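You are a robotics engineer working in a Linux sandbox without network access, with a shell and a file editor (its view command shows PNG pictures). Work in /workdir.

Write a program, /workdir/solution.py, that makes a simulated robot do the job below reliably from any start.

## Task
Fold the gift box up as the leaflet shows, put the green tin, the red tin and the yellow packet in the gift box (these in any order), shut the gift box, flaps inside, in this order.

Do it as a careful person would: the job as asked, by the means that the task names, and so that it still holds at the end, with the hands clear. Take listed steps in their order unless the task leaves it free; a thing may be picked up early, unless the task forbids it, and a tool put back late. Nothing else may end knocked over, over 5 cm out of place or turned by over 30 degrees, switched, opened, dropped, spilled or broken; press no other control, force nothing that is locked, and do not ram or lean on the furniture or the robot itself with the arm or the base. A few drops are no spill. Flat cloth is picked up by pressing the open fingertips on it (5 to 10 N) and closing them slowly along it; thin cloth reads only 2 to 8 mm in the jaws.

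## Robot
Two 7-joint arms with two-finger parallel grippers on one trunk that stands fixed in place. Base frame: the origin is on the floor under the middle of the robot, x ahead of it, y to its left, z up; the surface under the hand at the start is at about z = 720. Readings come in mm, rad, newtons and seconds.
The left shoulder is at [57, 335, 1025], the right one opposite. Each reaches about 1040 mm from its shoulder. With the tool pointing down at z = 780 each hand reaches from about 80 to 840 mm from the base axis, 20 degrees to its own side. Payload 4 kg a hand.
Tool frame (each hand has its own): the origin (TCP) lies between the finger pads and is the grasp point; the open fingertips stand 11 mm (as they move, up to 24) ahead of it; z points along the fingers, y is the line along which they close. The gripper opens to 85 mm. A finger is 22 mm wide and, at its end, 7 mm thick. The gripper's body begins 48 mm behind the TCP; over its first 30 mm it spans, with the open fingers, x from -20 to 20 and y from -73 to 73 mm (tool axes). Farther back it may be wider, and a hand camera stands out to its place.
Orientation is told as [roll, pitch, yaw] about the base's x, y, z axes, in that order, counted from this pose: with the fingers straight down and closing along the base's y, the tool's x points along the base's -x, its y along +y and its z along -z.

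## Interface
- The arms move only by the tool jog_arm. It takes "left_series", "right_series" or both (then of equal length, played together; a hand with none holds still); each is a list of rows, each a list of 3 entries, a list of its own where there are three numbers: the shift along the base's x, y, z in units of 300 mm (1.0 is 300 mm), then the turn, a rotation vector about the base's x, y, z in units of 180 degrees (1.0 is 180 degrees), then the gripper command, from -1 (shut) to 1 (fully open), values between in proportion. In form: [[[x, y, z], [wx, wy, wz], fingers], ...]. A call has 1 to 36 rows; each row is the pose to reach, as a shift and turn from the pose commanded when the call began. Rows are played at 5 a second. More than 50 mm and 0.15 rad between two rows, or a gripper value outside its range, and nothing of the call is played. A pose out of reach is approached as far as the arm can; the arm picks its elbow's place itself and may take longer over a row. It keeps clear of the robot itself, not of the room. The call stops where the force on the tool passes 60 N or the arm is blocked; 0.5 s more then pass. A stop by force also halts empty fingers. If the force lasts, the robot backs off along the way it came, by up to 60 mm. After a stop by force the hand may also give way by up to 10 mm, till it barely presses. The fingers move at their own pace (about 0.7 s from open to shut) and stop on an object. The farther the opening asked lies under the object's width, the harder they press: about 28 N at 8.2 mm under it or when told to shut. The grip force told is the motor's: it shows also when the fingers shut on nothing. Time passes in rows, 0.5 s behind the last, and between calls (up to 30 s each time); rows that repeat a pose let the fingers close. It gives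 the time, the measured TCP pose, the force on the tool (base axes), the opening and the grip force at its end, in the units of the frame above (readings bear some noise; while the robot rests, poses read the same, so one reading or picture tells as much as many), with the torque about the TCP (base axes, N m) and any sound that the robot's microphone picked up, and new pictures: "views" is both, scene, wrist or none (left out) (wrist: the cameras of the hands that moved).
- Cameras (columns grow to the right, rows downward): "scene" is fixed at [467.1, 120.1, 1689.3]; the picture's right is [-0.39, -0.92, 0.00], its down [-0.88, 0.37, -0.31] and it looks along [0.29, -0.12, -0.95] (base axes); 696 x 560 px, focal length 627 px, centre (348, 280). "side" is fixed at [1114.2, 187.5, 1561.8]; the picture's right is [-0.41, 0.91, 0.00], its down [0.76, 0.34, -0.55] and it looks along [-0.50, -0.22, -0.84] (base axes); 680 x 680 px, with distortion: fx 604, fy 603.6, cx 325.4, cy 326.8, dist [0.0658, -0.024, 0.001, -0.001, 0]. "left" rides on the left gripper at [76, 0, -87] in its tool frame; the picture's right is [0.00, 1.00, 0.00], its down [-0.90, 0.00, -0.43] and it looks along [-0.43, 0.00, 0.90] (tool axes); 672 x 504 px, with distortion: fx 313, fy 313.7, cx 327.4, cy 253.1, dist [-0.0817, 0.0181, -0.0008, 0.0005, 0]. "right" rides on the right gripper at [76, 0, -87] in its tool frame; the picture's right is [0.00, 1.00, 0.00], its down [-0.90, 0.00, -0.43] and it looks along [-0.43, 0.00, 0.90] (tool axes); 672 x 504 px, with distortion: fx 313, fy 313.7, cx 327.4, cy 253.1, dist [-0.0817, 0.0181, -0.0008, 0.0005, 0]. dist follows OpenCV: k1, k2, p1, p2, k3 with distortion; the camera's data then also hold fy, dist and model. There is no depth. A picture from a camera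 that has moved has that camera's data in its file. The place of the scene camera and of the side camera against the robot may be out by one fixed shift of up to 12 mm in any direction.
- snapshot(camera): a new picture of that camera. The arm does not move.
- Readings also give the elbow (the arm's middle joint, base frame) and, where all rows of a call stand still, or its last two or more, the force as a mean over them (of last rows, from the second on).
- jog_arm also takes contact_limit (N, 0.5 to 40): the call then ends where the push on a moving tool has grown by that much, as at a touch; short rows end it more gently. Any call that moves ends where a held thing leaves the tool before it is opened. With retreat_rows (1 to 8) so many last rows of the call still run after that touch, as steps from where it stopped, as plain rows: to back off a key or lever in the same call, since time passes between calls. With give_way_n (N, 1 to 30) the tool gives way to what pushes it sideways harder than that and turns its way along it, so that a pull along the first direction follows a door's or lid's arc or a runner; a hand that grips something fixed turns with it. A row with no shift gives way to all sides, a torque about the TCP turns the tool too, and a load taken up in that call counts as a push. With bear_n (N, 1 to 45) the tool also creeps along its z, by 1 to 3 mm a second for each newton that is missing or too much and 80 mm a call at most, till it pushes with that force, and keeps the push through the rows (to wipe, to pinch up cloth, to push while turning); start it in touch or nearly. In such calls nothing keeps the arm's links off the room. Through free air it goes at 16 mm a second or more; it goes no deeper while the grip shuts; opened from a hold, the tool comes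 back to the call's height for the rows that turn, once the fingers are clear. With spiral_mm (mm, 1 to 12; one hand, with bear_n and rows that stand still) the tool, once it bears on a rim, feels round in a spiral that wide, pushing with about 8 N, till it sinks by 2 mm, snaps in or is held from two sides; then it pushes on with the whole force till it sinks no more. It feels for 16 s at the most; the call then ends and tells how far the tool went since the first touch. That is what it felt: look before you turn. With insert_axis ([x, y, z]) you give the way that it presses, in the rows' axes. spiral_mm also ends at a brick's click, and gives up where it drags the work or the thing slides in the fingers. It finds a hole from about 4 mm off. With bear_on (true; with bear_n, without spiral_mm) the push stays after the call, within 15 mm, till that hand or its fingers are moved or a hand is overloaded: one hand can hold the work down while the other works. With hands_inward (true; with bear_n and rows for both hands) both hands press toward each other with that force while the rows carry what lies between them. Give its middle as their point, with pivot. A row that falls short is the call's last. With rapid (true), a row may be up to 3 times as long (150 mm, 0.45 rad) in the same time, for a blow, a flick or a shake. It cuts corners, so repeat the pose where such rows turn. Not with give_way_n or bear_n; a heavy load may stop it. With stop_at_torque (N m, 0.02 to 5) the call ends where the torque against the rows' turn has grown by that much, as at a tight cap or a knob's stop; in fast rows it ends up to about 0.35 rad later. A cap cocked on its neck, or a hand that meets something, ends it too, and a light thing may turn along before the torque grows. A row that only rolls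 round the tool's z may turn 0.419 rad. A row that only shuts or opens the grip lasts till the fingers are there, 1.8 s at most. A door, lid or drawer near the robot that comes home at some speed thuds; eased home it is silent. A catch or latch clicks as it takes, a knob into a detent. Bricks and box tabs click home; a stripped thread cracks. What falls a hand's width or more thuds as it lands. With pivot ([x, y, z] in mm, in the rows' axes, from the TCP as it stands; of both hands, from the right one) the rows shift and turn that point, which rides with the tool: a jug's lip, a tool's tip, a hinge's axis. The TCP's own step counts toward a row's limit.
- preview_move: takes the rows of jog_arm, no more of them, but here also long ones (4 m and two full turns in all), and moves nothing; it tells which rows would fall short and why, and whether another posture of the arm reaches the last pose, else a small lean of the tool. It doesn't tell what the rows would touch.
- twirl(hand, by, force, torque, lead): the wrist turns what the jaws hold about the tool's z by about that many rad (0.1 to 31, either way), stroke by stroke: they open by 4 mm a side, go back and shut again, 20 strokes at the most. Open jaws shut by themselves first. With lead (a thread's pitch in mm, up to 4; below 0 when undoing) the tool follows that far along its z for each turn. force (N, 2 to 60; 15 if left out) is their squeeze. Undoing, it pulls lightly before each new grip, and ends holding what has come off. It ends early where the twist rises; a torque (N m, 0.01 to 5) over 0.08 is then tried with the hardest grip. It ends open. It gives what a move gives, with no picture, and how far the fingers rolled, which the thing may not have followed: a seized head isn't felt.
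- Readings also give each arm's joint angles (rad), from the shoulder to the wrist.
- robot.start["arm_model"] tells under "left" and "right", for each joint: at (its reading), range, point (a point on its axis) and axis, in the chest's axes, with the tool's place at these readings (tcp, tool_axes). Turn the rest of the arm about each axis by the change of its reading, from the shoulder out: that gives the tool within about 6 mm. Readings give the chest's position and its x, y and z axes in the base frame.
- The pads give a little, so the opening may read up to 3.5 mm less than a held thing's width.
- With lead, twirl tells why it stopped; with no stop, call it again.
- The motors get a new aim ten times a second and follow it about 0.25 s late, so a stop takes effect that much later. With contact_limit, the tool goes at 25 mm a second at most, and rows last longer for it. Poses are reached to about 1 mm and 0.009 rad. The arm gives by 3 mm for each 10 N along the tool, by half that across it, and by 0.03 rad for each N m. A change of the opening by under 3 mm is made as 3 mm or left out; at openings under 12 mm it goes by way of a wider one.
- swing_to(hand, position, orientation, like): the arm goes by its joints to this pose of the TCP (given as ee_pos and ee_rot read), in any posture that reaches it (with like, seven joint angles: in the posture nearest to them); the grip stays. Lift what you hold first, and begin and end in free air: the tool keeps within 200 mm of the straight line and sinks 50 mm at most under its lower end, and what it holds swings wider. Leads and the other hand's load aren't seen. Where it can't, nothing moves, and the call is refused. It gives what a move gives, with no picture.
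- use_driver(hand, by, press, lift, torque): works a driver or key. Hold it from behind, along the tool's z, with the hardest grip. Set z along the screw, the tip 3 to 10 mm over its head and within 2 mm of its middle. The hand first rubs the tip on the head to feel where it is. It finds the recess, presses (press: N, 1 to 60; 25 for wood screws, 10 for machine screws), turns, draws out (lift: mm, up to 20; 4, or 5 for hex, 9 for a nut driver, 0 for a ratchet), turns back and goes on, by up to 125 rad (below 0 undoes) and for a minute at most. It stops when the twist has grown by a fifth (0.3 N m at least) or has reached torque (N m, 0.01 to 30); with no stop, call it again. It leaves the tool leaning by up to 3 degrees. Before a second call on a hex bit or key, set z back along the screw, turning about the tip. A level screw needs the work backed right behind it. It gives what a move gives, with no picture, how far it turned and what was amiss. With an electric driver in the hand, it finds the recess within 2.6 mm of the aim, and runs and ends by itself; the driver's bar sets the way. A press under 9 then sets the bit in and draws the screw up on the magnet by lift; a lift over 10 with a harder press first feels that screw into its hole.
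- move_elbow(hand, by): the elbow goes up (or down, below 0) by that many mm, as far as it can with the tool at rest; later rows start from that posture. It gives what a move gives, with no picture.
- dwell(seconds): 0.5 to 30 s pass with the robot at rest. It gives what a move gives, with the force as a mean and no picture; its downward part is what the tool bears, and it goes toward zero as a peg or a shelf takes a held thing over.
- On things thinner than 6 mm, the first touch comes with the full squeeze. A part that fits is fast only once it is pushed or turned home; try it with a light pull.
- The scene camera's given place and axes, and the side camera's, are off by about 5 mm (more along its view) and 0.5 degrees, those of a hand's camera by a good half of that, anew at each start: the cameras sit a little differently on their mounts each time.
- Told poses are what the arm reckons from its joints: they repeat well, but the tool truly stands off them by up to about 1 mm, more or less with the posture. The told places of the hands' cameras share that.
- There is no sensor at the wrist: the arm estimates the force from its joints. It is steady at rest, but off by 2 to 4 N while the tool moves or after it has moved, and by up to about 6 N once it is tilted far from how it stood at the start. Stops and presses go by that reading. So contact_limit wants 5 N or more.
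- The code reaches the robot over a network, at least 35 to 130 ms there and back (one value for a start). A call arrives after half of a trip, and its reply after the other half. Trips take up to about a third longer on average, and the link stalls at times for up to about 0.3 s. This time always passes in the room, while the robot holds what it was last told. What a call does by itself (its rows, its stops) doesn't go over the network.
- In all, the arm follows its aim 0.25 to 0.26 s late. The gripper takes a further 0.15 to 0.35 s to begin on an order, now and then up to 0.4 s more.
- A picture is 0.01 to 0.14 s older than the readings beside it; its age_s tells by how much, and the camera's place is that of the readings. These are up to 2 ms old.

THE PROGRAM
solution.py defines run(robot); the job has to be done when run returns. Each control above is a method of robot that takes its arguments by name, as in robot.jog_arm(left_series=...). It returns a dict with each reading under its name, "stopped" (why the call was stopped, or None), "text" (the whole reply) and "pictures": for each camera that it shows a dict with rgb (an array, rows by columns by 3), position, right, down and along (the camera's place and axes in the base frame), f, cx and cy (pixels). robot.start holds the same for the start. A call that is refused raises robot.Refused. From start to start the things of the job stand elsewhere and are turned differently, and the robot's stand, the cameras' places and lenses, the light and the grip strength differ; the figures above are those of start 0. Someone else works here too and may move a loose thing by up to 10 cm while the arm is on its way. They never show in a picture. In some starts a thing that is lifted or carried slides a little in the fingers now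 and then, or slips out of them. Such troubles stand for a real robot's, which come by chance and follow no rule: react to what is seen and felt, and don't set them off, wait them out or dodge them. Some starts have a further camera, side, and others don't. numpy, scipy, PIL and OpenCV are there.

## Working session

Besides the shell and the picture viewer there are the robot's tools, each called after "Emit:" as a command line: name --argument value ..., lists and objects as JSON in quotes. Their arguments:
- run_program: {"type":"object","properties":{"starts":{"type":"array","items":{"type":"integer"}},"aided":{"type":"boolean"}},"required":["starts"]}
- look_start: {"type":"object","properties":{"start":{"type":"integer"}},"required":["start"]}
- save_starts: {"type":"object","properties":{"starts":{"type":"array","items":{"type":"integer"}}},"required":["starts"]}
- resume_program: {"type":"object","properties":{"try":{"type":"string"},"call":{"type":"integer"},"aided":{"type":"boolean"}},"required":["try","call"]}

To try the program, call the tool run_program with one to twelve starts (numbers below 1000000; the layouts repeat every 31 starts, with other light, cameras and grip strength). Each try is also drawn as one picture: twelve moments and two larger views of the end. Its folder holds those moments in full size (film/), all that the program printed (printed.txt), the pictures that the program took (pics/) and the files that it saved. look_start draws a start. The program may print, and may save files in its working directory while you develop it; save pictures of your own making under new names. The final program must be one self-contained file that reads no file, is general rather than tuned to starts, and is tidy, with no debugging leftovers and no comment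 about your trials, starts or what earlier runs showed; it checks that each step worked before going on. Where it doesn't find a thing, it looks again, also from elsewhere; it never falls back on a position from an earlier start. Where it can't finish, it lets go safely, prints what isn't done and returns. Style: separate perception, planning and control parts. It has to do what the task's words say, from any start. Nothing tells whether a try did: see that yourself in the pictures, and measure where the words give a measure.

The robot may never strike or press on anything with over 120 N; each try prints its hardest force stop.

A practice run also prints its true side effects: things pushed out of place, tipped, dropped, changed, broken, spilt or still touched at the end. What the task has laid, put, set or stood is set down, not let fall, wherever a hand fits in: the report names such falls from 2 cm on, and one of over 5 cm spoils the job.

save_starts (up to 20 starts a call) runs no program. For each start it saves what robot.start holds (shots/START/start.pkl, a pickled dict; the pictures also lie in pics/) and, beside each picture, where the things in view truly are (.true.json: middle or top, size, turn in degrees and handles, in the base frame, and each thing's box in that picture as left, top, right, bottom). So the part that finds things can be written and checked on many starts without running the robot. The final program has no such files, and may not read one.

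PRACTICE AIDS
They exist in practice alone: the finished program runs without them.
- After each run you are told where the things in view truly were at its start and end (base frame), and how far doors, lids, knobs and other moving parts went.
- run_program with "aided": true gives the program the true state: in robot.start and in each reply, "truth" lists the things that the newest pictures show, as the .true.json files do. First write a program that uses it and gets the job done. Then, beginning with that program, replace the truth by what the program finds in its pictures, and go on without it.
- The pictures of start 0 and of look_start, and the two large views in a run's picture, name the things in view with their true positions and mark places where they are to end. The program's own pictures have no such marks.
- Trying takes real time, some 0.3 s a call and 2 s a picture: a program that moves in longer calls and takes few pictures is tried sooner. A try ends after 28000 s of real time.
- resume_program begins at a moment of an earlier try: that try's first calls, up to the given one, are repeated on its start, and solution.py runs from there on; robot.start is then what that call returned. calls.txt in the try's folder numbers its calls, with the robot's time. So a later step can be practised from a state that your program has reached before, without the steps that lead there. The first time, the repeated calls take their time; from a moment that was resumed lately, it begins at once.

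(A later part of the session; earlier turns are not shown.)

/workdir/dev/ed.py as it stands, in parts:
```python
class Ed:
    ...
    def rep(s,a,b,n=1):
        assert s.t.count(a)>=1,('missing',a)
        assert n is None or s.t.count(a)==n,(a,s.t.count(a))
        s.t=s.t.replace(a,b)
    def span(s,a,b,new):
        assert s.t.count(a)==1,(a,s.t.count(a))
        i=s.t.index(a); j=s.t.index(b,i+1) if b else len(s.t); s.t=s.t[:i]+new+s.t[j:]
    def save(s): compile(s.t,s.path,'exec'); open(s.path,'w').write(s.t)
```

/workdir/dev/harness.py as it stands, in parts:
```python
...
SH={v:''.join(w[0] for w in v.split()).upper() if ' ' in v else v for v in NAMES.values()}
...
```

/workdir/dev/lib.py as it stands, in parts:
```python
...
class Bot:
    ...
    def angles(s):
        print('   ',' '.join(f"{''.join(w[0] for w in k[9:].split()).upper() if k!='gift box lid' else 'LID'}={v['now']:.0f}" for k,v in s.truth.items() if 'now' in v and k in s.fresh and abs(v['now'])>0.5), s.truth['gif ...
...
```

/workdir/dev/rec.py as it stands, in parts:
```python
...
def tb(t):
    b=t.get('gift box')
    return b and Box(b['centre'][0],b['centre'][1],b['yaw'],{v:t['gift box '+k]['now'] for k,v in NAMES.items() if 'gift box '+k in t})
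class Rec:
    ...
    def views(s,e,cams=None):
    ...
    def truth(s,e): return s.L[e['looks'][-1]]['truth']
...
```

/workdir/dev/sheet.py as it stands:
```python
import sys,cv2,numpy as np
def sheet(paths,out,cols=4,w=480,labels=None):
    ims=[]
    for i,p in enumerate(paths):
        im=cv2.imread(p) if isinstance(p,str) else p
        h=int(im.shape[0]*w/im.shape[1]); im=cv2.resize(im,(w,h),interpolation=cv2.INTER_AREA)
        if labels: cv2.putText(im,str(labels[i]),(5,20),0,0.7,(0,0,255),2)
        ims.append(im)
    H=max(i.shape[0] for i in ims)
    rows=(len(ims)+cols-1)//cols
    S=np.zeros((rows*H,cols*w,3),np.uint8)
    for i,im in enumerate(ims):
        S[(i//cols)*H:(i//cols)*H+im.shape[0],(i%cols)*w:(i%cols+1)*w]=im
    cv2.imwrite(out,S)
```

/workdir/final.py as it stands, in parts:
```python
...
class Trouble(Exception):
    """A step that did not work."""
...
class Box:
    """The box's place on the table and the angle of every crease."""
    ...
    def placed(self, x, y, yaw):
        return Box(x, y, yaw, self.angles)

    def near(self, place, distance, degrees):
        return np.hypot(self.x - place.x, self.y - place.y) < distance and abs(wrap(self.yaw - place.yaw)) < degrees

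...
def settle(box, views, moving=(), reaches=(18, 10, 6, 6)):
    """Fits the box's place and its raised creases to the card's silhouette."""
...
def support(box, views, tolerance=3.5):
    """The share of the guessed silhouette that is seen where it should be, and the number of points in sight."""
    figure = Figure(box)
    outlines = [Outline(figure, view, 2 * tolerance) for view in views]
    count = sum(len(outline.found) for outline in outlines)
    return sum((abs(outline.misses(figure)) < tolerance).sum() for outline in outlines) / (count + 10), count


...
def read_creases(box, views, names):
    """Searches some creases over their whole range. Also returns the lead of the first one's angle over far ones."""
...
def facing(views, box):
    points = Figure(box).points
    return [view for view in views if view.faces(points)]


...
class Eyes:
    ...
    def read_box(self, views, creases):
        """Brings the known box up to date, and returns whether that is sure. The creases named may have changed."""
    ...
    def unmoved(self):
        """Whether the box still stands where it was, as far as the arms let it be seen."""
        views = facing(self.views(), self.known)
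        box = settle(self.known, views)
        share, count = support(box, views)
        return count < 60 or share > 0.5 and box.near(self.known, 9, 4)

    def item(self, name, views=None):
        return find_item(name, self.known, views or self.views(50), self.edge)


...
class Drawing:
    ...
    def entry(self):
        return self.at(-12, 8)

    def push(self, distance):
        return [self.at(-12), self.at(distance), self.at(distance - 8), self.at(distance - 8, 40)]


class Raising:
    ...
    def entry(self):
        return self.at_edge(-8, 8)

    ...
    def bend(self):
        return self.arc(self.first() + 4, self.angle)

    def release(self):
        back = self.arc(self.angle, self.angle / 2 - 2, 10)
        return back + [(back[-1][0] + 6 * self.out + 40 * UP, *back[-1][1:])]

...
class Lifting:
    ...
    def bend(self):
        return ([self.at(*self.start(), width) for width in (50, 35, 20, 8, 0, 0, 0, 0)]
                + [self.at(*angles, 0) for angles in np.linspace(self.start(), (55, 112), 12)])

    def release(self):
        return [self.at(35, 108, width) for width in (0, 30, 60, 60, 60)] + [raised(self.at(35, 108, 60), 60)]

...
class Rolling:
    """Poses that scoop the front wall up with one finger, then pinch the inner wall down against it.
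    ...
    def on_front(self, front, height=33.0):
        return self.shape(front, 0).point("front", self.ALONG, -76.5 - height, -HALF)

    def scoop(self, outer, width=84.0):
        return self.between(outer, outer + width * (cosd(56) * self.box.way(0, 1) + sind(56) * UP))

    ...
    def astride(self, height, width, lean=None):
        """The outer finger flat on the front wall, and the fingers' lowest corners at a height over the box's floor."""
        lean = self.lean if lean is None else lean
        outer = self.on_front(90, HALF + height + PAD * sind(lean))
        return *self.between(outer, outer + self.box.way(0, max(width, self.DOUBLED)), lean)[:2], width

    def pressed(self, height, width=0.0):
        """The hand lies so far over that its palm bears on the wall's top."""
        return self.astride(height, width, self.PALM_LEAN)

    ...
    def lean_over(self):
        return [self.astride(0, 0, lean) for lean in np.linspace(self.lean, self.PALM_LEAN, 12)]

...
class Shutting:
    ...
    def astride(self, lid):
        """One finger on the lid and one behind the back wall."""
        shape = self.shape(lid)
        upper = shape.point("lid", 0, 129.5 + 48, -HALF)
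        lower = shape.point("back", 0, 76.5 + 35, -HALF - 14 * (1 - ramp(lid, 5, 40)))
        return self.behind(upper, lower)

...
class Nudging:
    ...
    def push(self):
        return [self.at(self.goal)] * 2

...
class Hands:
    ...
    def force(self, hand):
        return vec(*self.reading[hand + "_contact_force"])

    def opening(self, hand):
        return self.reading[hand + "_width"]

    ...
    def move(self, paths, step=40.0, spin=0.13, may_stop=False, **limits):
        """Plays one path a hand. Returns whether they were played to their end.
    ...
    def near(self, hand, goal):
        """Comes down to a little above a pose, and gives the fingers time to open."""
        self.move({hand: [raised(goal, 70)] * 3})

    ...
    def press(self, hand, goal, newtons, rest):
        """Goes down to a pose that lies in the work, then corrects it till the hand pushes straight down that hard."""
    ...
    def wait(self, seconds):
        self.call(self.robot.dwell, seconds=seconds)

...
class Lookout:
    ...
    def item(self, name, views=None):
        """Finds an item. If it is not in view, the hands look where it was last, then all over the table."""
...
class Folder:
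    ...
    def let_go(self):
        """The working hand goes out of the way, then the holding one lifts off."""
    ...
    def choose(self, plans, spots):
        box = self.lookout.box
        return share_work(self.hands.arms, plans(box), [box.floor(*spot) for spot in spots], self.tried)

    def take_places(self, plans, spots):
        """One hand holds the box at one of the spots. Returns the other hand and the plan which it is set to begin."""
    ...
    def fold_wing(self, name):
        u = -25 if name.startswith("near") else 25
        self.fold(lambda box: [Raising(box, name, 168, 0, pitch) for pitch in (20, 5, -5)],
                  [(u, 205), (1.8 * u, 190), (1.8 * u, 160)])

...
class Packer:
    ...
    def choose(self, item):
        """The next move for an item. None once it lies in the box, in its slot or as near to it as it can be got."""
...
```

```bash
cd /workdir; export OMP_NUM_THREADS=1; ls runs/*/record.pkl | wc -l; ls runs/*/record.pkl | tr '\n' ' '; cat > dev/t_drift.py <<'E'
import sys; sys.path[:0]=['/workdir','/workdir/dev']
from rec import *
R=Rec('063_90425')
for i,e in enumerate(R.E):
    if e['kind']=='read' and i>35:
        T=tb(R.truth(e)); a=Box(*e['after'])
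        print(i,e['what'],e['creases'],e['ok'],{SH[k]:(round(a.angles[k]),round(T.angles[k])) for k in ('back','lid','flap','near wing','far wing')})
e=R.E[49]; b=Box(*e['before']); V=facing(R.views(e),b)
def sh(x): return np.round([x.x-b.x,x.y-b.y,x.yaw-b.yaw],1),{SH[k]:round(x.angles[k]) for k in ('back','lid','flap','near wing','far wing')}
s=settle(b,V); print(sh(b),sh(s))
s2,lead=read_creases(s,V,e['creases']); print(sh(s2),lead); print(sh(settle(s2,V,e['creases'],(10,6,6))))
s=b.placed(s.x,s.y,s.yaw)
s2,lead=read_creases(s,V,e['creases']); print(sh(s2),lead); print(sh(settle(s2,V,e['creases'],(10,6,6))))
E
python dev/t_drift.py
```

```text
35
runs/055_start12/record.pkl runs/055_start13/record.pkl runs/055_start14/record.pkl runs/055_start15/record.pkl runs/055_start16/record.pkl runs/055_start17/record.pkl runs/056_start18/record.pkl runs/056_start19/record.pkl runs/056_start20/record.pkl runs/056_start21/record.pkl runs/056_start23/record.pkl runs/056_start24/record.pkl runs/056_start25/record.pkl runs/056_start27/record.pkl runs/056_start29/record.pkl runs/056_start30/record.pkl runs/059_start124/record.pkl runs/059_start125/record.pkl runs/059_start132/record.pkl runs/059_start136/record.pkl runs/059_start140/record.pkl runs/059_start141/record.pkl runs/060_start259783/record.pkl runs/060_start29774/record.pkl runs/060_start364503/record.pkl runs/060_start538731/record.pkl runs/060_start633053/record.pkl runs/060_start662636/record.pkl runs/060_start701661/record.pkl runs/060_start751884/record.pkl runs/060_start753800/record.pkl runs/060_start808052/record.pkl runs/060_start853941/record.pkl runs/060_start855113/record.pkl runs/063_start90425/record.pkl 37 slide the box () True {'back': (0, 0), 'lid': (0, 0), 'flap': (0, 0), 'NW': (0, 0), 'FW': (0, 0)}
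40 fold the near wing ('near wing',) True {'back': (0, 0), 'lid': (0, 0), 'flap': (0, 0), 'NW': (91, 95), 'FW': (0, 0)}
43 fold the far wing ('far wing',) True {'back': (0, 0), 'lid': (0, 0), 'flap': (0, 0), 'NW': (91, 95), 'FW': (101, 100)}
46 fold the flap ('flap',) True {'back': (0, 0), 'lid': (0, 0), 'flap': (59, 57), 'NW': (91, 95), 'FW': (100, 100)}
49 raise the lid ('back',) True {'back': (38, 37), 'lid': (0, 0), 'flap': (79, 58), 'NW': (91, 95), 'FW': (94, 100)}
60 put the green tin in () True {'back': (38, 37), 'lid': (0, 0), 'flap': (81, 58), 'NW': (91, 95), 'FW': (101, 100)}
72 put the green tin in () True {'back': (38, 37), 'lid': (0, 0), 'flap': (82, 58), 'NW': (91, 95), 'FW': (101, 100)}
84 put the green tin in () True {'back': (38, 37), 'lid': (0, 0), 'flap': (84, 58), 'NW': (91, 95), 'FW': (101, 100)}
96 put the green tin in () True {'back': (38, 37), 'lid': (0, 0), 'flap': (87, 58), 'NW': (91, 95), 'FW': (101, 100)}
108 put the green tin in () True {'back': (38, 37), 'lid': (0, 0), 'flap': (91, 58), 'NW': (91, 95), 'FW': (101, 100)}
120 put the green tin in () True {'back': (38, 37), 'lid': (0, 0), 'flap': (93, 58), 'NW': (92, 95), 'FW': (101, 100)}
132 put the green tin in () True {'back': (38, 37), 'lid': (0, 0), 'flap': (96, 58), 'NW': (92, 95), 'FW': (101, 100)}
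144 put the green tin in () True {'back': (38, 37), 'lid': (0, 0), 'flap': (97, 58), 'NW': (93, 95), 'FW': (101, 100)}
156 put the green tin in () True {'back': (38, 37), 'lid': (0, 0), 'flap': (97, 58), 'NW': (93, 95), 'FW': (101, 100)}
(array([0., 0., 0.]), {'back': 0, 'lid': 0, 'flap': 59, 'NW': 91, 'FW': 100}) (array([ 0.4, -0.2,  0.5]), {'back': 0, 'lid': 0, 'flap': 79, 'NW': 90, 'FW': 78})
(array([ 0.4, -0.2,  0.5]), {'back': 35, 'lid': 0, 'flap': 79, 'NW': 90, 'FW': 78}) 19543.17362503885
(array([ 0.2, -1.4,  0.1]), {'back': 38, 'lid': 0, 'flap': 79, 'NW': 91, 'FW': 94})
(array([ 0.4, -0.2,  0.5]), {'back': 35, 'lid': 0, 'flap': 59, 'NW': 91, 'FW': 100}) 29168.369839379884
(array([ 0.1, -0.6,  0.1]), {'back': 38, 'lid': 0, 'flap': 58, 'NW': 92, 'FW': 101})
```

```bash
cd /workdir; export OMP_NUM_THREADS=1; cat dev/ed.py; grep -rn "heard" runs/066_start90425/*.txt | head -5; grep -n -i "click" runs/060_start259783/log.txt | head; ls runs/066_start90425; cat solution.py | head -60
```

```text
class Ed:
    def __init__(s,path='/workdir/final.py'): s.path=path; s.t=open(path).read()
    def rep(s,a,b,n=1):
        assert s.t.count(a)>=1,('missing',a)
        assert n is None or s.t.count(a)==n,(a,s.t.count(a))
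        s.t=s.t.replace(a,b)
    def span(s,a,b,new):
        assert s.t.count(a)==1,(a,s.t.count(a))
        i=s.t.index(a); j=s.t.index(b,i+1) if b else len(s.t); s.t=s.t[:i]+new+s.t[j:]
    def save(s): compile(s.t,s.path,'exec'); open(s.path,'w').write(s.t)
241:# [312] heard: click, click
calls.txt
film
film.png
log.txt
pics
printed.txt
solution.py
import sys; sys.path[:0]=['/workdir','/workdir/dev']
from final import *
from harness import Spy
def run(robot):
    robot=Spy(robot); hands=Hands(robot); h='left'
    plan=Rolling(Box(580,-225,180.5,{'near side':90,'far side':90}),15)
    hands.aim[h]=plan.lean_over()[-1]
    def show(tag):
        t={}
        for c in ('scene','side'):
            for x in robot.snapshot(camera=c).get('truth',[]): t[x['name']]=x
        print(tag,{k[9:]:v.get('now') for k,v in t.items() if 'wall' in k and 'back' not in k},np.round(hands.measured(h)[0],1),np.round(hands.force(h)),hands.reading['left_moment'],hands.opening(h))
    rest=vec(-4.8,-0.2,-0.9)
    hands.press(h,plan.pressed(-12),32,rest); show('32')
    hands.press(h,hands.aim[h],42,rest); show('42')
    hands.wait(5); show('dwelt')
    hands.move({h:plan.release()[:4]}); hands.wait(15); show('released')
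    hands.move({h:[plan.astride(14,30,a) for a in (40,30,15)]+[plan.astride(5,w) for w in (30,15,0,0,0,0)]},spin=0.08); show('regrip')
    hands.move({h:plan.lean_over()},spin=0.08); show('leant')
    hands.press(h,plan.pressed(-12),32,rest); show('32')
    hands.move({h:plan.release()}); hands.wait(20); show('released')
```

```bash
cd /workdir; cat dev/harness.py; cat runs/066_start90425/printed.txt; cat runs/066_start90425/log.txt | tail -30; sed -n 225,250p runs/060_start259783/log.txt; grep -h -i "heard" runs/06[03]*/log.txt | sed 's/\[[0-9]*\]//' | sort | uniq -c
```

```text
import sys; sys.path.insert(0,'/workdir')
import numpy as np, core
from core import *
NAMES={'right side':'near side','left side':'far side','right back ear':'near back ear','left back ear':'far back ear','right front ear':'near front ear','left front ear':'far front ear','front wall':'front','wall top':'top','inner wall':'inner','back wall':'back','lid':'lid','lid flap':'flap','right lid wing':'near wing','left lid wing':'far wing'}
SH={v:''.join(w[0] for w in v.split()).upper() if ' ' in v else v for v in NAMES.values()}
class Spy:
    """counts calls and collects truth"""
    def __init__(s,robot,n0=0):
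        s._r=robot; s.start=robot.start; s.Refused=robot.Refused; s.n=n0; s.truth={}; s.fresh=set(); s.take(robot.start)
    def take(s,r):
        if r.get('truth'):
            for x in r['truth']: s.truth[x['name']]=x; s.fresh.add(x['name'])
    def __getattr__(s,k):
        f=getattr(s._r,k)
        def g(**a):
            s.n+=1; r=f(**a); s.take(r)
            if k!='snapshot' and 'left_ee_pos' in r:
                fm=lambda v:','.join(f'{x:.1f}' for x in v)
                who=' '.join(f"{h[0].upper()}x{len(a[h+'_series'])}" for h in HANDS if h+'_series' in a) or a.get('hand','')
                with open('log.txt','a') as o: o.write(f"[{s.n}] t={r['time_s']:.1f} {k} {who} "+' '.join(f"| {h[0]} p={fm(r[h+'_ee_pos'])} F={fm(r[h+'_contact_force'])} w={r[h+'_width']:.1f}/{r[h+'_grasp_force']:.0f}" for h in HANDS)+f" {(r.get('stopped') or '')[:90]}\n")
            for l in r['text'].split('\n'):
                if 'sound' in l or 'click' in l or 'thud' in l: print(f'[{s.n}]',l[:100])
            if r.get('stopped'): print(f'[{s.n}] STOP',r['stopped'][:110])
            return r
        return g
    def box(s,snap=True,cams=('scene','side')):
        if snap:
            s.fresh=set()
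            for c in cams:
                if c!='side' or s.side: s.snapshot(camera=c)
        b=s.truth['gift box']
        return Box(b['centre'][0],b['centre'][1],b['yaw'],{v:s.truth['gift box '+k]['now'] for k,v in NAMES.items() if 'gift box '+k in s.truth})
    side=True; brief=True
    def show(s,tag,hands=None,snap=True,cams=('scene','side')):
        b=s.box(snap,cams); f=lambda v:','.join(f'{x:.0f}' for x in v)
        print(f"[{s.n}] {tag}:",f"{b.x:.0f},{b.y:.0f},{b.yaw:.0f} t"+str(s.truth["gift box"]["tilt"]),' '.join(f"{SH[v]}={b.angles[v]:.0f}{'' if 'gift box '+k in s.fresh else '?'}" for k,v in NAMES.items() if abs(b.angles[v])>1 and not (s.brief and ('side' in v or 'ear' in v.split()) and abs(b.angles[v]-90)<3.5)),
              *([f"| {h[0]} F={f(hands.force(h))} e={f(hands.measured(h)[0]-hands.aim[h][0])} w={hands.opening(h):.0f}/{hands.reading[h+'_grasp_force']:.0f}" for h in HANDS] if hands else []))
        return b

class TrueEyes:
    """truth instead of perception; records every look"""
    def __init__(s,spy,hands,save=True): s.spy=spy; s.hands=hands; s.k=0; s.save=save; s.tag=''
    def shoot(s):
        import pickle
        s.spy.fresh=set(); pics={}
        for c in ('scene','side','left','right'):
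            if c in s.spy.start.get('pictures',{}) or c!='side' or s.spy.side:
                try: p=s.spy.snapshot(camera=c)['pictures'][c]
                except s.spy.Refused: s.spy.side=False; continue
                pics[c]={k:v for k,v in p.items() if k!='rgb'}; pics[c]['call']=s.spy.n
        if s.save:
            rd={k:v for k,v in s.hands.reading.items() if k not in('pictures','truth')}
            pickle.dump(dict(pics=pics,reading=rd,truth=dict(s.spy.truth),fresh=s.spy.fresh,tag=s.tag),open(f'look{s.spy.n:04d}.pkl','wb'))
        s.k+=1
    last=None
    def box(s):
        if s.last is not s.hands.reading: s.shoot()
        s.last=s.hands.reading
        b=s.spy.box(False)
        cur={n:np.array(s.spy.truth[n]['centre'][:2]) for n in ['gift box',*Item.SIZES] if n in s.spy.truth}
        for n,p in cur.items():
            if n in s.prev and np.linalg.norm(p-s.prev[n])>20: print(f'[{s.spy.n}] MOVED {n} {s.prev[n]} -> {p} during {s.tag}')
        s.prev=cur
        return b
    prev={}
    def item(s,name):
        b=s.box(); t=s.spy.truth[name]
        return Item(name,vec(*t['centre'][:2],t['foot_top_z'][0]),t['yaw']),b
    def items_line(s):
        b=s.spy.box(False)
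        return ' '.join('%s(%.0f,%.0f,%.0f y%.0f t%s)'%(n[0],*b.local(vec(*t['centre'][:2],t['foot_top_z'][0])),t['yaw']-b.yaw,t['tilt']) for n in Item.SIZES for t in [s.spy.truth.get(n)] if t)
32 {'inner wall': 99.7, 'front wall': 89.6, 'wall top': 80.7} [ 579.2 -150.9  753.8] [-3.  2. 33.] [1.08, 2.12, 2.12] 9.6
42 {'inner wall': 91.4, 'front wall': 89.5, 'wall top': 89.1} [ 579.8 -150.7  753.1] [-6.  3. 35.] [0.47, 2.25, 0.94] 9.6
dwelt {'front wall': 89.5, 'inner wall': 86.1, 'wall top': 94.4} [ 580.3 -150.8  752.9] [-3. -1. 35.] [0.97, 2.23, 1.48] 9.6
released {'inner wall': 87.0, 'wall top': 92.2, 'front wall': 90.5} [ 573.6 -161.8  761.5] [-3.  1. -2.] [0.11, -0.6, -0.4] 30.8
regrip {'inner wall': 92.4, 'front wall': 89.5, 'wall top': 88.2} [ 585.3 -151.2  754.2] [-2. -1. -2.] [0.63, -0.93, 0.42] 9.6
leant {'inner wall': 92.4, 'front wall': 89.5, 'wall top': 88.1} [ 578.1 -150.9  751.1] [ 9.  1. -2.] [0.31, 1.98, 0.33] 9.6
32 {'front wall': 89.5, 'inner wall': 88.1, 'wall top': 92.5} [ 578.8 -151.   752.3] [-0. -5. 31.] [1.16, 2.58, 1.93] 9.6
released {'wall top': 88.4, 'inner wall': 90.8, 'front wall': 89.5} [ 574.5 -162.3  820.9] [-5. -3. -3.] [0.34, -0.97, 0.04] 30.4
[1] t=685.3 jog_arm Lx2 | l p=578.6,-150.8,753.9 F=1.8,6.9,20.9 w=9.2/27 | r p=581.6,-272.7,746.9 F=-2.2,-0.5,34.1 w=0.0/22 
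[2] t=686.3 jog_arm Lx2 | l p=579.2,-150.9,753.8 F=-3.0,1.6,32.8 w=9.6/26 | r p=581.5,-272.9,746.9 F=-1.7,-0.5,33.4 w=0.0/22 
[5] t=687.5 jog_arm Lx1 | l p=579.5,-150.9,753.5 F=-2.8,2.3,34.5 w=9.6/27 | r p=581.5,-272.9,746.9 F=-1.7,-0.5,33.3 w=0.0/22 
[6] t=688.3 jog_arm Lx1 | l p=579.6,-150.9,753.5 F=-6.8,4.3,32.3 w=9.6/26 | r p=581.5,-273.0,746.9 F=-1.2,0.0,31.3 w=0.0/21 
[7] t=689.1 jog_arm Lx1 | l p=579.7,-150.9,753.4 F=-5.7,3.5,34.9 w=9.6/26 | r p=581.5,-273.1,746.9 F=-2.0,-0.6,33.5 w=0.0/21 
[8] t=689.9 jog_arm Lx1 | l p=579.8,-150.7,753.1 F=-6.0,2.8,34.9 w=9.6/27 | r p=581.5,-273.1,746.9 F=-2.1,-0.7,33.7 w=0.0/22 
[11] t=695.8 dwell  | l p=580.3,-150.8,752.9 F=-3.1,-1.0,34.7 w=9.6/27 | r p=581.5,-273.2,746.9 F=-2.2,-1.0,34.5 w=0.0/22 
[14] t=697.5 jog_arm Lx4 | l p=573.4,-161.6,761.5 F=-3.8,1.3,-2.4 w=30.8/1 | r p=581.5,-273.3,746.9 F=-2.8,-0.6,33.8 w=0.0/21 
[15] t=713.1 dwell  | l p=573.6,-161.8,761.5 F=-3.3,0.7,-2.1 w=30.8/1 | r p=581.8,-273.4,746.9 F=-2.4,-0.6,33.6 w=0.0/22 
[18] t=717.2 jog_arm Lx16 | l p=585.3,-151.2,754.2 F=-2.4,-1.4,-2.2 w=9.6/26 | r p=581.9,-273.5,746.9 F=-2.2,-0.8,33.5 w=0.0/22 
[21] t=720.6 jog_arm Lx12 | l p=578.1,-150.9,751.1 F=9.1,1.0,-2.5 w=9.6/26 | r p=581.6,-272.9,746.9 F=-1.9,0.2,33.5 w=0.0/22 
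[24] t=721.9 jog_arm Lx2 | l p=578.2,-150.9,751.1 F=3.3,6.6,16.2 w=9.6/26 | r p=581.6,-272.9,746.9 F=-1.6,-0.2,33.3 w=0.0/22 
[25] t=722.9 jog_arm Lx2 | l p=578.6,-151.0,751.6 F=-7.7,5.3,33.8 w=9.6/27 | r p=581.5,-273.1,746.9 F=-0.5,0.3,30.9 w=0.0/22 
[26] t=723.7 jog_arm Lx1 | l p=578.7,-151.1,752.1 F=-6.1,4.6,27.7 w=9.6/27 | r p=581.5,-273.2,746.9 F=-1.3,-0.3,33.1 w=0.0/21 
[27] t=724.5 jog_arm Lx1 | l p=578.8,-151.0,752.3 F=-0.5,-4.8,31.2 w=9.6/27 | r p=581.4,-273.2,746.9 F=-1.6,-0.3,34.0 w=0.0/22 
[30] t=727.4 jog_arm Lx6 | l p=574.4,-162.5,820.5 F=-4.9,-2.6,-3.2 w=30.4/0 | r p=581.4,-273.3,746.9 F=-1.7,0.5,34.1 w=0.0/22 
[31] t=748.0 dwell  | l p=574.5,-162.3,820.9 F=-5.2,-3.0,-3.2 w=30.4/0 | r p=581.7,-273.3,746.9 F=-1.1,0.8,33.8 w=0.0/21 
[293] t=686.8 swing_to left | l p=380.5,360.4,980.2 F=0.0,0.3,0.6 w=84.8/0 | r p=530.1,-424.0,980.4 F=-0.5,0.8,-0.4 w=85.2/0 
[294] t=688.6 jog_arm Rx6 | l p=380.5,359.3,979.9 F=-0.1,0.2,0.3 w=84.8/0 | r p=534.4,-270.6,910.1 F=1.1,0.5,-0.2 w=0.0/16 
# GLANCE e30 True 533,-224,180
[299] t=690.7 jog_arm Rx5 | l p=380.5,359.4,979.9 F=0.0,0.3,0.1 w=84.8/0 | r p=534.3,-270.8,820.0 F=-0.1,-0.4,0.5 w=0.0/15 
[300] t=693.8 jog_arm Rx7 | l p=380.5,359.3,979.9 F=-0.1,0.2,0.2 w=84.8/0 | r p=534.2,-270.2,758.1 F=0.0,-0.8,1.5 w=0.0/16 
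[301] t=695.1 jog_arm Rx4 | l p=380.0,359.5,980.1 F=-0.1,0.2,0.1 w=84.8/0 | r p=534.4,-270.8,746.9 F=-6.3,-3.0,25.1 w=0.0/16 
[302] t=696.1 jog_arm Rx2 | l p=380.0,359.8,980.2 F=-0.2,0.2,0.2 w=84.8/0 | r p=534.1,-270.9,746.6 F=-2.8,-0.7,36.0 w=0.0/15 
[303] t=701.2 jog_arm Lx22 | l p=544.9,-75.1,910.1 F=-1.9,-1.0,0.0 w=84.8/0 | r p=534.2,-270.9,746.6 F=-2.4,-0.1,35.4 w=0.0/15 
# GLANCE e31 True 533,-224,180
[307] t=703.0 jog_arm Lx4 | l p=544.2,-74.4,864.7 F=0.9,-0.1,0.4 w=84.8/0 | r p=534.2,-270.9,746.6 F=-2.6,-0.8,36.3 w=0.0/15 
[308] t=706.4 jog_arm Lx7 | l p=545.5,-74.2,794.4 F=-0.3,-0.2,-0.5 w=84.8/0 | r p=534.3,-270.9,746.6 F=-2.6,-0.7,36.4 w=0.0/15 
[309] t=714.9 jog_arm Lx36 | l p=533.7,-164.3,775.6 F=-0.7,-1.7,2.1 w=39.3/1 | r p=534.7,-270.7,747.6 F=-1.1,-0.4,5.4 w=0.0/15 stopped in row 36 (left hand): the held thing left the tool; the commanded pose is now the
# [309] STOP stopped in row 36 (left hand): the held thing left the tool; the commanded pose is now the measured one
[310] t=716.1 jog_arm Rx2 | l p=533.7,-163.8,775.9 F=-0.6,-2.1,2.2 w=39.3/2 | r p=534.8,-270.5,746.6 F=-4.1,1.4,40.2 w=0.0/15 
[311] t=719.9 jog_arm Lx16 | l p=533.6,-149.0,750.7 F=0.2,0.0,7.5 w=9.2/26 | r p=534.8,-270.5,746.6 F=-4.2,1.2,40.2 w=0.0/15 
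[312] t=722.9 jog_arm Lx12 | l p=531.4,-148.2,751.3 F=11.0,-0.5,4.7 w=9.5/26 | r p=534.7,-270.1,746.6 F=-4.6,2.4,40.8 w=0.0/15 
# [312] heard: click, click
[313] t=723.9 jog_arm Lx2 | l p=531.5,-148.2,751.3 F=6.4,2.1,27.3 w=9.5/26 | r p=534.6,-270.0,746.6 F=-4.1,2.2,40.4 w=0.0/16 
[314] t=724.6 jog_arm Lx1 | l p=531.8,-148.2,751.6 F=-3.9,7.0,29.0 w=9.5/27 | r p=534.6,-270.1,746.6 F=-4.4,1.9,40.8 w=0.0/15 
[315] t=725.4 jog_arm Lx1 | l p=532.1,-148.3,751.8 F=0.2,1.7,28.7 w=9.5/26 | r p=534.6,-270.1,746.6 F=-4.0,2.3,39.1 w=0.0/14 
[316] t=728.0 jog_arm Lx6 | l p=526.4,-158.4,819.9 F=-0.9,0.8,-1.0 w=30.4/0 | r p=534.4,-269.7,746.6 F=-4.6,2.8,40.4 w=0.0/15 
[317] t=730.1 jog_arm Lx3 | l p=525.8,-158.6,909.0 F=-0.5,1.5,0.3 w=30.4/0 | r p=534.5,-269.7,746.6 F=-4.6,2.5,40.5 w=0.0/15 
[318] t=733.5 jog_arm Lx14 | l p=380.0,362.6,978.5 F=0.0,0.3,0.5 w=30.4/0 | r p=534.5,-269.7,746.6 F=-4.3,1.8,41.1 w=0.0/15 
[319] t=734.9 jog_arm Rx4 | l p=381.2,361.9,977.9 F=-0.3,0.1,0.2 w=30.4/0 | r p=535.3,-269.7,815.3 F=-0.9,0.1,-0.5 w=0.0/16 
[320] t=736.2 jog_arm Rx3 | l p=381.2,361.9,978.0 F=-0.1,0.4,0.1 w=30.4/0 | r p=534.5,-270.1,908.6 F=-2.2,-1.2,0.8 w=0.0/16 
[321] t=738.1 jog_arm Rx6 | l p=381.2,361.8,977.9 F=0.4,0.5,0.0 w=30.4/0 | r p=531.6,-424.4,978.4 F=-0.4,0.6,1.1 w=84.8/0 
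     13 #  heard: click, click
```

```bash
cd /workdir; for f in runs/05[5-9]*/log.txt runs/06[0-3]*/log.txt; do grep -B1 "heard" $f | awk -v f=$f 'NR%2==1{printf "%s %s %s ", substr(f,6,18),$3,$4} /heard/{print $0}'; done | sed 's/# \[[0-9]*\] heard://' | awk '{print $3,$4,$5}' | sort | uniq -c; grep -h -A0 "wall top" runs/062_*/printed.txt | head -3; ls runs/062_start90425; grep -c "" runs/062_start90425/calls.txt; sed -n 305,322p runs/062_start90425/calls.txt | cut -c1-200
```

```text
     32 Lx12 click, click
      3 Lx2 click, click
calls.txt
film
film.png
pics
printed.txt
solution.py
764
305 657.3 s jog_arm
306 662.4 s jog_arm
307 662.5 s snapshot
308 662.7 s snapshot
309 662.8 s snapshot
310 664.4 s jog_arm
311 667.8 s jog_arm
312 675.6 s jog_arm
313 679.5 s jog_arm
314 681.2 s jog_arm
315 684.2 s jog_arm
316 685.3 s jog_arm
317 686.3 s jog_arm
318 687.2 s jog_arm
319 689.8 s jog_arm
320 691.7 s jog_arm
321 695.5 s jog_arm
322 697.0 s jog_arm
```

```bash
cd /workdir; export OMP_NUM_THREADS=1; cat > /tmp/e.py <<'E'
import sys; sys.path.insert(0,'/workdir/dev')
from ed import Ed
e=Ed()
e.rep('''    views, lead = facing(views, box), np.inf
    box = settle(box, views)
    if creases:
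        box, lead = read_creases(box, views, creases)
        box = settle(box, views, creases, (10, 6, 6))
    share, count = support(box, views)
    return share, share > 0.6 and count > 100 and lead > 300, box
''','''    views, lead = facing(views, box), np.inf
    fit = settle(box, views)
    if creases:
        fit, lead = read_creases(box.placed(fit.x, fit.y, fit.yaw), views, creases)
        fit = settle(fit, views, creases, (10, 6, 6))
    share, count = support(fit, views)
    return share, share > 0.6 and count > 100 and lead > 300, fit
''')
e.rep('''        views = facing(self.views(), self.known)
        box = settle(self.known, views)
        share, count = support(box, views)
        return count < 60 or share > 0.5 and box.near(self.known, 9, 4)
''','''        views = facing(self.views(), self.known)
        box = settle(self.known, views)
        share, count = support(box, views)
        return count < 60 or share > 0.5 and box.near(self.known, 9, 4)
''')
e.rep('''        self.hands, self.eyes = hands, eyes
        self.sightings = []
''','''        self.hands, self.eyes = hands, eyes
        self.sightings = []
        self.alarms = []
''')
e.rep('''        """Looks again before a hand comes down."""
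        if not self.eyes.unmoved():
            raise Trouble("the box has been moved")
''','''        """Looks again before a hand comes down. A doubt that full looks have twice cleared up is not raised again."""
        if not self.eyes.unmoved() and sum(self.box.near(alarm, 4, 2) for alarm in self.alarms) < 2:
            self.alarms.append(self.box)
            raise Trouble("the box has been moved")
''')
e.rep('''        self.folder.tried = []
        for attempt''','''        self.folder.tried, self.lookout.alarms = [], []
        for attempt''')
e.rep('''        new = self.choose(self.lookout.eyes.item(plan.item.name) or plan.item)
        if type(new) is not type(plan) or np.linalg.norm(new.entry()[0] - plan.entry()[0]) > 20:
            raise Trouble(f"the {plan.item.name} is not where it was")
        return new
''','''        item = self.lookout.eyes.item(plan.item.name) or plan.item
        new = self.choose(item)
        if type(new) is type(plan) and np.linalg.norm(new.entry()[0] - plan.entry()[0]) < 20:
            return new
        if np.linalg.norm(item.position - plan.item.position) > 6:
            raise Trouble(f"the {item.name} is not where it was")
        return plan
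''')
e.rep('''        self.reading = robot.start
        self.arms =''','''        self.reading = robot.start
        self.clicks = 0
        self.arms =''')
e.rep('''            raise Trouble(str(refusal)) from refusal
''','''            raise Trouble(str(refusal)) from refusal
        self.clicks += str(self.reading.get("heard")).count("click")
''')
e.span('''    def roll_front(self):''','''    def fold_wing(self''','''    def seat_tabs(self, hand, plan, rest):
        """Squeezes the doubled wall and presses it down. Tabs that are slow to click get a harder, longer push."""
        hands = self.hands
        for height in (5, 10):
            if hands.opening(hand) > 12:
                hands.move({hand: [plan.astride(height, 0)] * 3})
        if hands.opening(hand) > 20:
            raise Trouble("the inner wall does not come down")
        hands.move({hand: plan.lean_over()}, spin=0.08)
        stiff = hands.clicks < plan.TABS
        hands.press(hand, plan.pressed(-12), 32, rest)
        if stiff:
            hands.press(hand, hands.aim[hand], 42, rest)
            hands.wait(5)

    def roll_front(self):
        """Rolls the inner wall over and presses it till its tabs have clicked home."""
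        hands = self.hands
        hand, plan = self.take_places(lambda box: [Rolling(box, lean) for lean in (15, 30)], [(0, 35)])
        rest = hands.force(hand)
        for way in (plan.bend(), plan.regrip(), plan.regrip()):
            hands.move({hand: way}, spin=0.08)
            self.seat_tabs(hand, plan, rest)
            if hands.clicks >= plan.TABS:
                break
        hands.move({hand: plan.release()})
        self.let_go()

''')
e.rep('''    ALONG = -12.0
    DOUBLED = 9.6
''','''    TABS = 2
    ALONG = -12.0
    DOUBLED = 9.6
''')
e.rep('''    def outline(self):
        return [self.entry(), self.scoop(self.on_front(90))''','''    def regrip(self):
        return (self.release()[:-1] + [self.astride(14, 30, lean) for lean in np.linspace(40, self.lean, 3)]
                + [self.astride(5, width) for width in (30, 15, 0, 0, 0, 0)])

    def outline(self):
        return [self.entry(), self.scoop(self.on_front(90))''')
e.save()
E
python /tmp/e.py; awk 'length>120' final.py
cat > dev/t_chain.py <<'E'
import sys; sys.path[:0]=['/workdir','/workdir/dev']
from rec import *
import final
class E0(Eyes):
    def __init__(s): pass
for run in sys.argv[1:]:
    R=Rec(run); ey=E0(); ey.known=None; bad=[]; worst=(0,''); dp=0; lastfill=None
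    for i,e in enumerate(R.E):
        if e['kind']=='calibrate': ey.known=Box(*e['after']); continue
        if e['kind']=='item': continue
        ey.known=ey.known.placed(*e['before'][:3]) if np.hypot(e['before'][0]-ey.known.x,e['before'][1]-ey.known.y)>8 else ey.known
        V=R.views(e)
        if e['kind']=='glance':
            ey.views=lambda V=V:V
            ok=ey.unmoved()
            if ok!=e['ok']: bad.append(f'g{i}:{ok}')
            continue
        ok=ey.read_box(V,e['creases']); old=Box(*e['after']); T=tb(R.truth(e)) if R.truth(e) else None
        if ok!=e['ok']: bad.append(f'r{i}:{ok}')
        dp=max(dp,np.hypot(old.x-ey.known.x,old.y-ey.known.y))
        A=lambda b,n:b.angles[n]+(b.angles['inner'] if n=='top' else 0)
        for n in e['creases']:
            d=A(ey.known,n)-A(old,n)
            if abs(d)>6: bad.append(f"e{i} {SH[n]} {A(ey.known,n):.0f} old {A(old,n):.0f}"+(f" true {A(T,n):.0f}" if T else ''))
        if 'shut' not in e['what']: lastfill=(ey.known,old,T)
    n,o,T=lastfill
    print(run,'dp %.1f'%dp,' '.join(f"{SH[k]} {n.angles[k]:.0f}/{o.angles[k]:.0f}"+(f"/{T.angles[k]:.0f}" if T else '') for k in ('back','flap','near wing','far wing')),bad,flush=True)
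E
(python dev/t_chain.py 063_90425 055_12 055_13 055_14 055_15 055_16 055_17 059_124 059_125 059_132 059_136 059_140 059_141 060_259783 060_29774 060_364503 060_538731 > /tmp/c1.txt 2>&1 &
python dev/t_chain.py 056_18 056_19 056_20 056_21 056_23 056_24 056_25 056_27 056_29 056_30 060_633053 060_662636 060_701661 060_751884 060_753800 060_808052 060_853941 060_855113 > /tmp/c2.txt 2>&1; wait); cat /tmp/c1.txt /tmp/c2.txt
```

```text
063_90425 dp 0.8 back 38/38/37 flap 58/97/58 NW 93/93/95 FW 101/101/100 ['g59:True', 'g71:True', 'g83:True', 'g95:True', 'g107:True', 'g119:True', 'g131:True', 'g143:True', 'g155:True']
055_12 dp 0.2 back 35/35/36 flap 56/56/57 NW 95/95/97 FW 101/101/99 []
055_13 dp 0.2 back 40/40/39 flap 58/58/58 NW 97/97/99 FW 97/97/96 ['e88 lid 90 old 103 true 93']
055_14 dp 0.3 back 38/38/37 flap 57/57/58 NW 98/98/98 FW 98/98/96 []
055_15 dp 0.4 back 38/38/38 flap 59/59/58 NW 95/96/98 FW 97/93/96 []
055_16 dp 0.1 back 38/38/38 flap 57/57/57 NW 97/97/99 FW 98/98/96 []
055_17 dp 0.1 back 39/39/38 flap 58/58/57 NW 96/96/98 FW 96/96/96 []
059_124 dp 0.1 back 38/38/39 flap 58/58/59 NW 92/92/93 FW 100/100/100 []
059_125 dp 0.2 back 33/33/35 flap 56/56/56 NW 93/93/98 FW 96/96/96 []
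059_132 dp 0.1 back 39/39/39 flap 57/57/58 NW 100/100/99 FW 99/99/96 []
059_136 dp 0.1 back 39/39/38 flap 56/56/57 NW 96/95/97 FW 97/97/96 []
059_140 dp 0.1 back 37/37/37 flap 55/55/56 NW 98/98/99 FW 100/100/96 []
059_141 dp 0.2 back 37/37/38 flap 57/59/57 NW 95/92/98 FW 96/96/96 []
060_259783 dp 0.2 back 38/38 flap 60/60 NW 92/92 FW 100/100 []
060_29774 dp 0.2 back 40/40 flap 58/58 NW 98/98 FW 100/100 []
060_364503 dp 0.1 back 35/35 flap 60/60 NW 91/91 FW 100/100 []
060_538731 dp 0.1 back 39/39 flap 56/56 NW 97/97 FW 98/98 []
056_18 dp 0.2 back 37/37 flap 56/56 NW 96/96 FW 96/96 []
056_19 dp 0.3 back 38/38 flap 56/57 NW 99/99 FW 98/98 []
056_20 dp 0.3 back 39/39 flap 61/61 NW 97/97 FW 97/97 []
056_21 dp 0.3 back 38/37 flap 57/59 NW 96/92 FW 98/97 []
056_23 dp 0.1 back 39/39 flap 56/56 NW 98/98 FW 102/102 []
056_24 dp 0.1 back 38/38 flap 60/60 NW 94/94 FW 97/97 []
056_25 dp 0.2 back 36/36 flap 58/59 NW 96/95 FW 97/91 []
056_27 dp 0.1 back 39/39 flap 59/59 NW 95/95 FW 96/96 []
056_29 dp 0.3 back 38/38 flap 57/57 NW 89/89 FW 100/100 []
056_30 dp 0.3 back 38/38 flap 61/61 NW 98/98 FW 102/102 []
060_633053 dp 0.0 back 37/37 flap 58/58 NW 98/98 FW 96/96 []
060_662636 dp 0.1 back 39/39 flap 59/59 NW 95/95 FW 98/98 []
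060_701661 dp 0.3 back 41/41 flap 57/57 NW 100/100 FW 98/98 []
060_751884 dp 0.2 back 37/37 flap 60/60 NW 92/92 FW 99/99 []
060_753800 dp 0.1 back 38/38 flap 57/57 NW 96/96 FW 97/97 []
060_808052 dp 1.1 back 38/38 flap 60/60 NW 95/95 FW 97/93 []
060_853941 dp 0.1 back 37/37 flap 61/62 NW 93/93 FW 95/92 []
060_855113 dp 0.3 back 40/40 flap 54/54 NW 102/102 FW 98/98 []
```

```bash
cd /workdir; cp final.py solution.py; cp final.py dev/final_067.py; cat dev/ends.py
```

```text
"""Sheet of each try: the box before shutting and at the end (program's own wrist pictures)."""
import sys,glob,os,json,cv2,numpy as np
tiles=[]
for d in sorted(glob.glob(f'/workdir/runs/{sys.argv[1]}_start*')):
    fs=sorted((f for f in glob.glob(d+'/pics/*_left.png') if not os.path.basename(f).startswith('000')),key=lambda f:int(os.path.basename(f).split('_')[0]))
    col=[]
    for f in (fs[-3],fs[-1]):
        im=cv2.imread(f); col.append(cv2.resize(im,(320,240)))
    t=np.vstack(col); cv2.putText(t,d.split('start')[-1],(4,20),0,.7,(0,0,255),2); tiles.append(t)
n=5
while len(tiles)%n: tiles.append(np.zeros_like(tiles[0]))
cv2.imwrite('/workdir/dev/a.png',np.vstack([np.hstack(tiles[i:i+n]) for i in range(0,len(tiles),n)]))
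```

Emit:
run_program --starts '[90425,701661]'

```text
start 90425: the program ran to its end; ended at 1430 s after 684 calls; force stops 0; side effects: none; picture: runs/067_start90425/film.png
truly, at the start (base frame, mm): gift box middle [653.0, -85.0, 721.0], turned 177.0 degrees; green tin middle [717.0, 206.0, 735.0], turned 81.0 degrees; gift box inside top [653.0, -87.0, 723.0], turned 177.0 degrees; red tin middle [811.0, 191.0, 735.0], turned 81.0 degrees; yellow packet middle [909.0, 175.0, 735.0], turned 81.0 degrees; gift box right side middle [540.0, -80.0, 721.0], turned to -0.0 degrees (shut 90.0, open 0.0); gift box right back ear middle [535.0, -183.0, 721.0], turned to 0.0 degrees (shut 90.0, open 0.0); gift box back wall middle [648.0, -189.0, 721.0], turned to -0.0 degrees (shut 90.0, open 0.0); gift box right front ear middle [545.0, 22.0, 721.0], turned to -0.0 degrees (shut 90.0, open 0.0); gift box right lid wing middle [541.0, -285.0, 721.0], turned to 0.0 degrees (shut 90.0, open 0.0); gift box front wall middle [658.0, 18.0, 721.0], turned to -0.0 degrees (shut 90.0, open 0.0); gift box lid middle [643.0, -287.0, 721.0], turned to 0.0 degrees (shut 90.0, open 0.0); gift box wall top middle [659.0, 48.0, 721.0], turned to -0.0 degrees (shut 90.0, open 0.0); gift box left side middle [766.0, -91.0, 721.0], turned to -0.0 degrees (shut 90.0, open 0.0); gift box inner wall middle [660.0, 77.0, 721.0], turned to -0.0 degrees (shut 90.0, open 0.0); gift box left back ear middle [761.0, -193.0, 721.0], turned to 0.0 degrees (shut 90.0, open 0.0)
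truly, at the end (base frame, mm): gift box middle [585.0, -71.0, 721.0], turned -180.0 degrees
truly, parts that move: gift box right side turns from 90 (shut) to 0 (open) degrees: -0 at the start, -0 to 148.8 on the way, 89.7 at the end; gift box right back ear turns from 90 (shut) to 0 (open) degrees: 0 at the start, -36.4 to 151.3 on the way, 89.5 at the end; gift box back wall turns from 90 (shut) to 0 (open) degrees: -0 at the start, -1.6 to 90.5 on the way, 87.7 at the end; gift box right front ear turns from 90 (shut) to 0 (open) degrees: -0 at the start, -36.5 to 150.2 on the way, 89.6 at the end; gift box right lid wing turns from 90 (shut) to 0 (open) degrees: 0 at the start, 0 to 159.3 on the way, 94.7 at the end; gift box front wall turns from 90 (shut) to 0 (open) degrees: -0 at the start, -0 to 90.5 on the way, 89.5 at the end; gift box lid turns from 90 (shut) to 0 (open) degrees: 0 at the start, -0.5 to 93.2 on the way, 93.2 at the end; gift box wall top turns from 90 (shut) to 0 (open) degrees: -0 at the start, -0 to 113.6 on the way, 94.4 at the end

start 701661: the program ran to its end; ended at 1436 s after 675 calls; force stops 0; side effects: none; picture: runs/067_start701661/film.png
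truly, at the start (base frame, mm): gift box middle [609.0, -257.0, 721.0], turned -156.0 degrees; green tin middle [539.0, 143.0, 735.0], turned 73.0 degrees; gift box inside top [610.0, -258.0, 723.0], turned -156.0 degrees; red tin middle [630.0, 116.0, 735.0], turned 73.0 degrees; yellow packet middle [726.0, 87.0, 735.0], turned 73.0 degrees; gift box right side middle [506.0, -303.0, 721.0], turned to -0.0 degrees (shut 90.0, open 0.0); gift box back wall middle [651.0, -351.0, 721.0], turned to -0.0 degrees (shut 90.0, open 0.0); gift box front wall middle [567.0, -162.0, 721.0], turned to -0.0 degrees (shut 90.0, open 0.0); gift box right back ear middle [548.0, -396.0, 721.0], turned to 0.0 degrees (shut 90.0, open 0.0); gift box right front ear middle [464.0, -209.0, 721.0], turned to -0.0 degrees (shut 90.0, open 0.0); gift box wall top middle [555.0, -135.0, 721.0], turned to -0.0 degrees (shut 90.0, open 0.0); gift box left side middle [713.0, -210.0, 721.0], turned to -0.0 degrees (shut 90.0, open 0.0); gift box inner wall middle [543.0, -108.0, 721.0], turned to 0.0 degrees (shut 90.0, open 0.0); gift box left back ear middle [754.0, -304.0, 721.0], turned to 0.0 degrees (shut 90.0, open 0.0); gift box left front ear middle [671.0, -117.0, 721.0], turned to -0.0 degrees (shut 90.0, open 0.0); narrow parts board middle [635.0, 114.0, 723.0], turned 73.0 degrees
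truly, at the end (base frame, mm): gift box middle [532.0, -76.0, 721.0], turned -180.0 degrees; narrow parts board middle [635.0, 114.0, 723.0], turned 73.0 degrees; gift box wall top middle [532.0, -2.0, 774.0], turned to 93.2 degrees (shut 90.0, open 0.0)
truly, parts that move: gift box right side turns from 90 (shut) to 0 (open) degrees: -0 at the start, -0 to 150.7 on the way, 89.9 at the end; gift box back wall turns from 90 (shut) to 0 (open) degrees: -0 at the start, -0.5 to 90.5 on the way, 87.7 at the end; gift box front wall turns from 90 (shut) to 0 (open) degrees: -0 at the start, -0 to 90.5 on the way, 89.5 at the end; gift box right back ear turns from 90 (shut) to 0 (open) degrees: 0 at the start, -44.2 to 150.3 on the way, 89.5 at the end; gift box right front ear turns from 90 (shut) to 0 (open) degrees: -0 at the start, -44.2 to 150.3 on the way, 89.6 at the end; gift box wall top turns from 90 (shut) to 0 (open) degrees: -0 at the start, -0 to 113.5 on the way, 93.2 at the end; gift box left side turns from 90 (shut) to 0 (open) degrees: -0 at the start, -0 to 146.7 on the way, 89.6 at the end; gift box inner wall turns from 90 (shut) to 0 (open) degrees: 0 at the start, -0.1 to 109 on the way, 86 at the end
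```

```bash
cd /workdir; cat runs/067_*/printed.txt; python dev/ends.py 067
```

```text
(no output)
```

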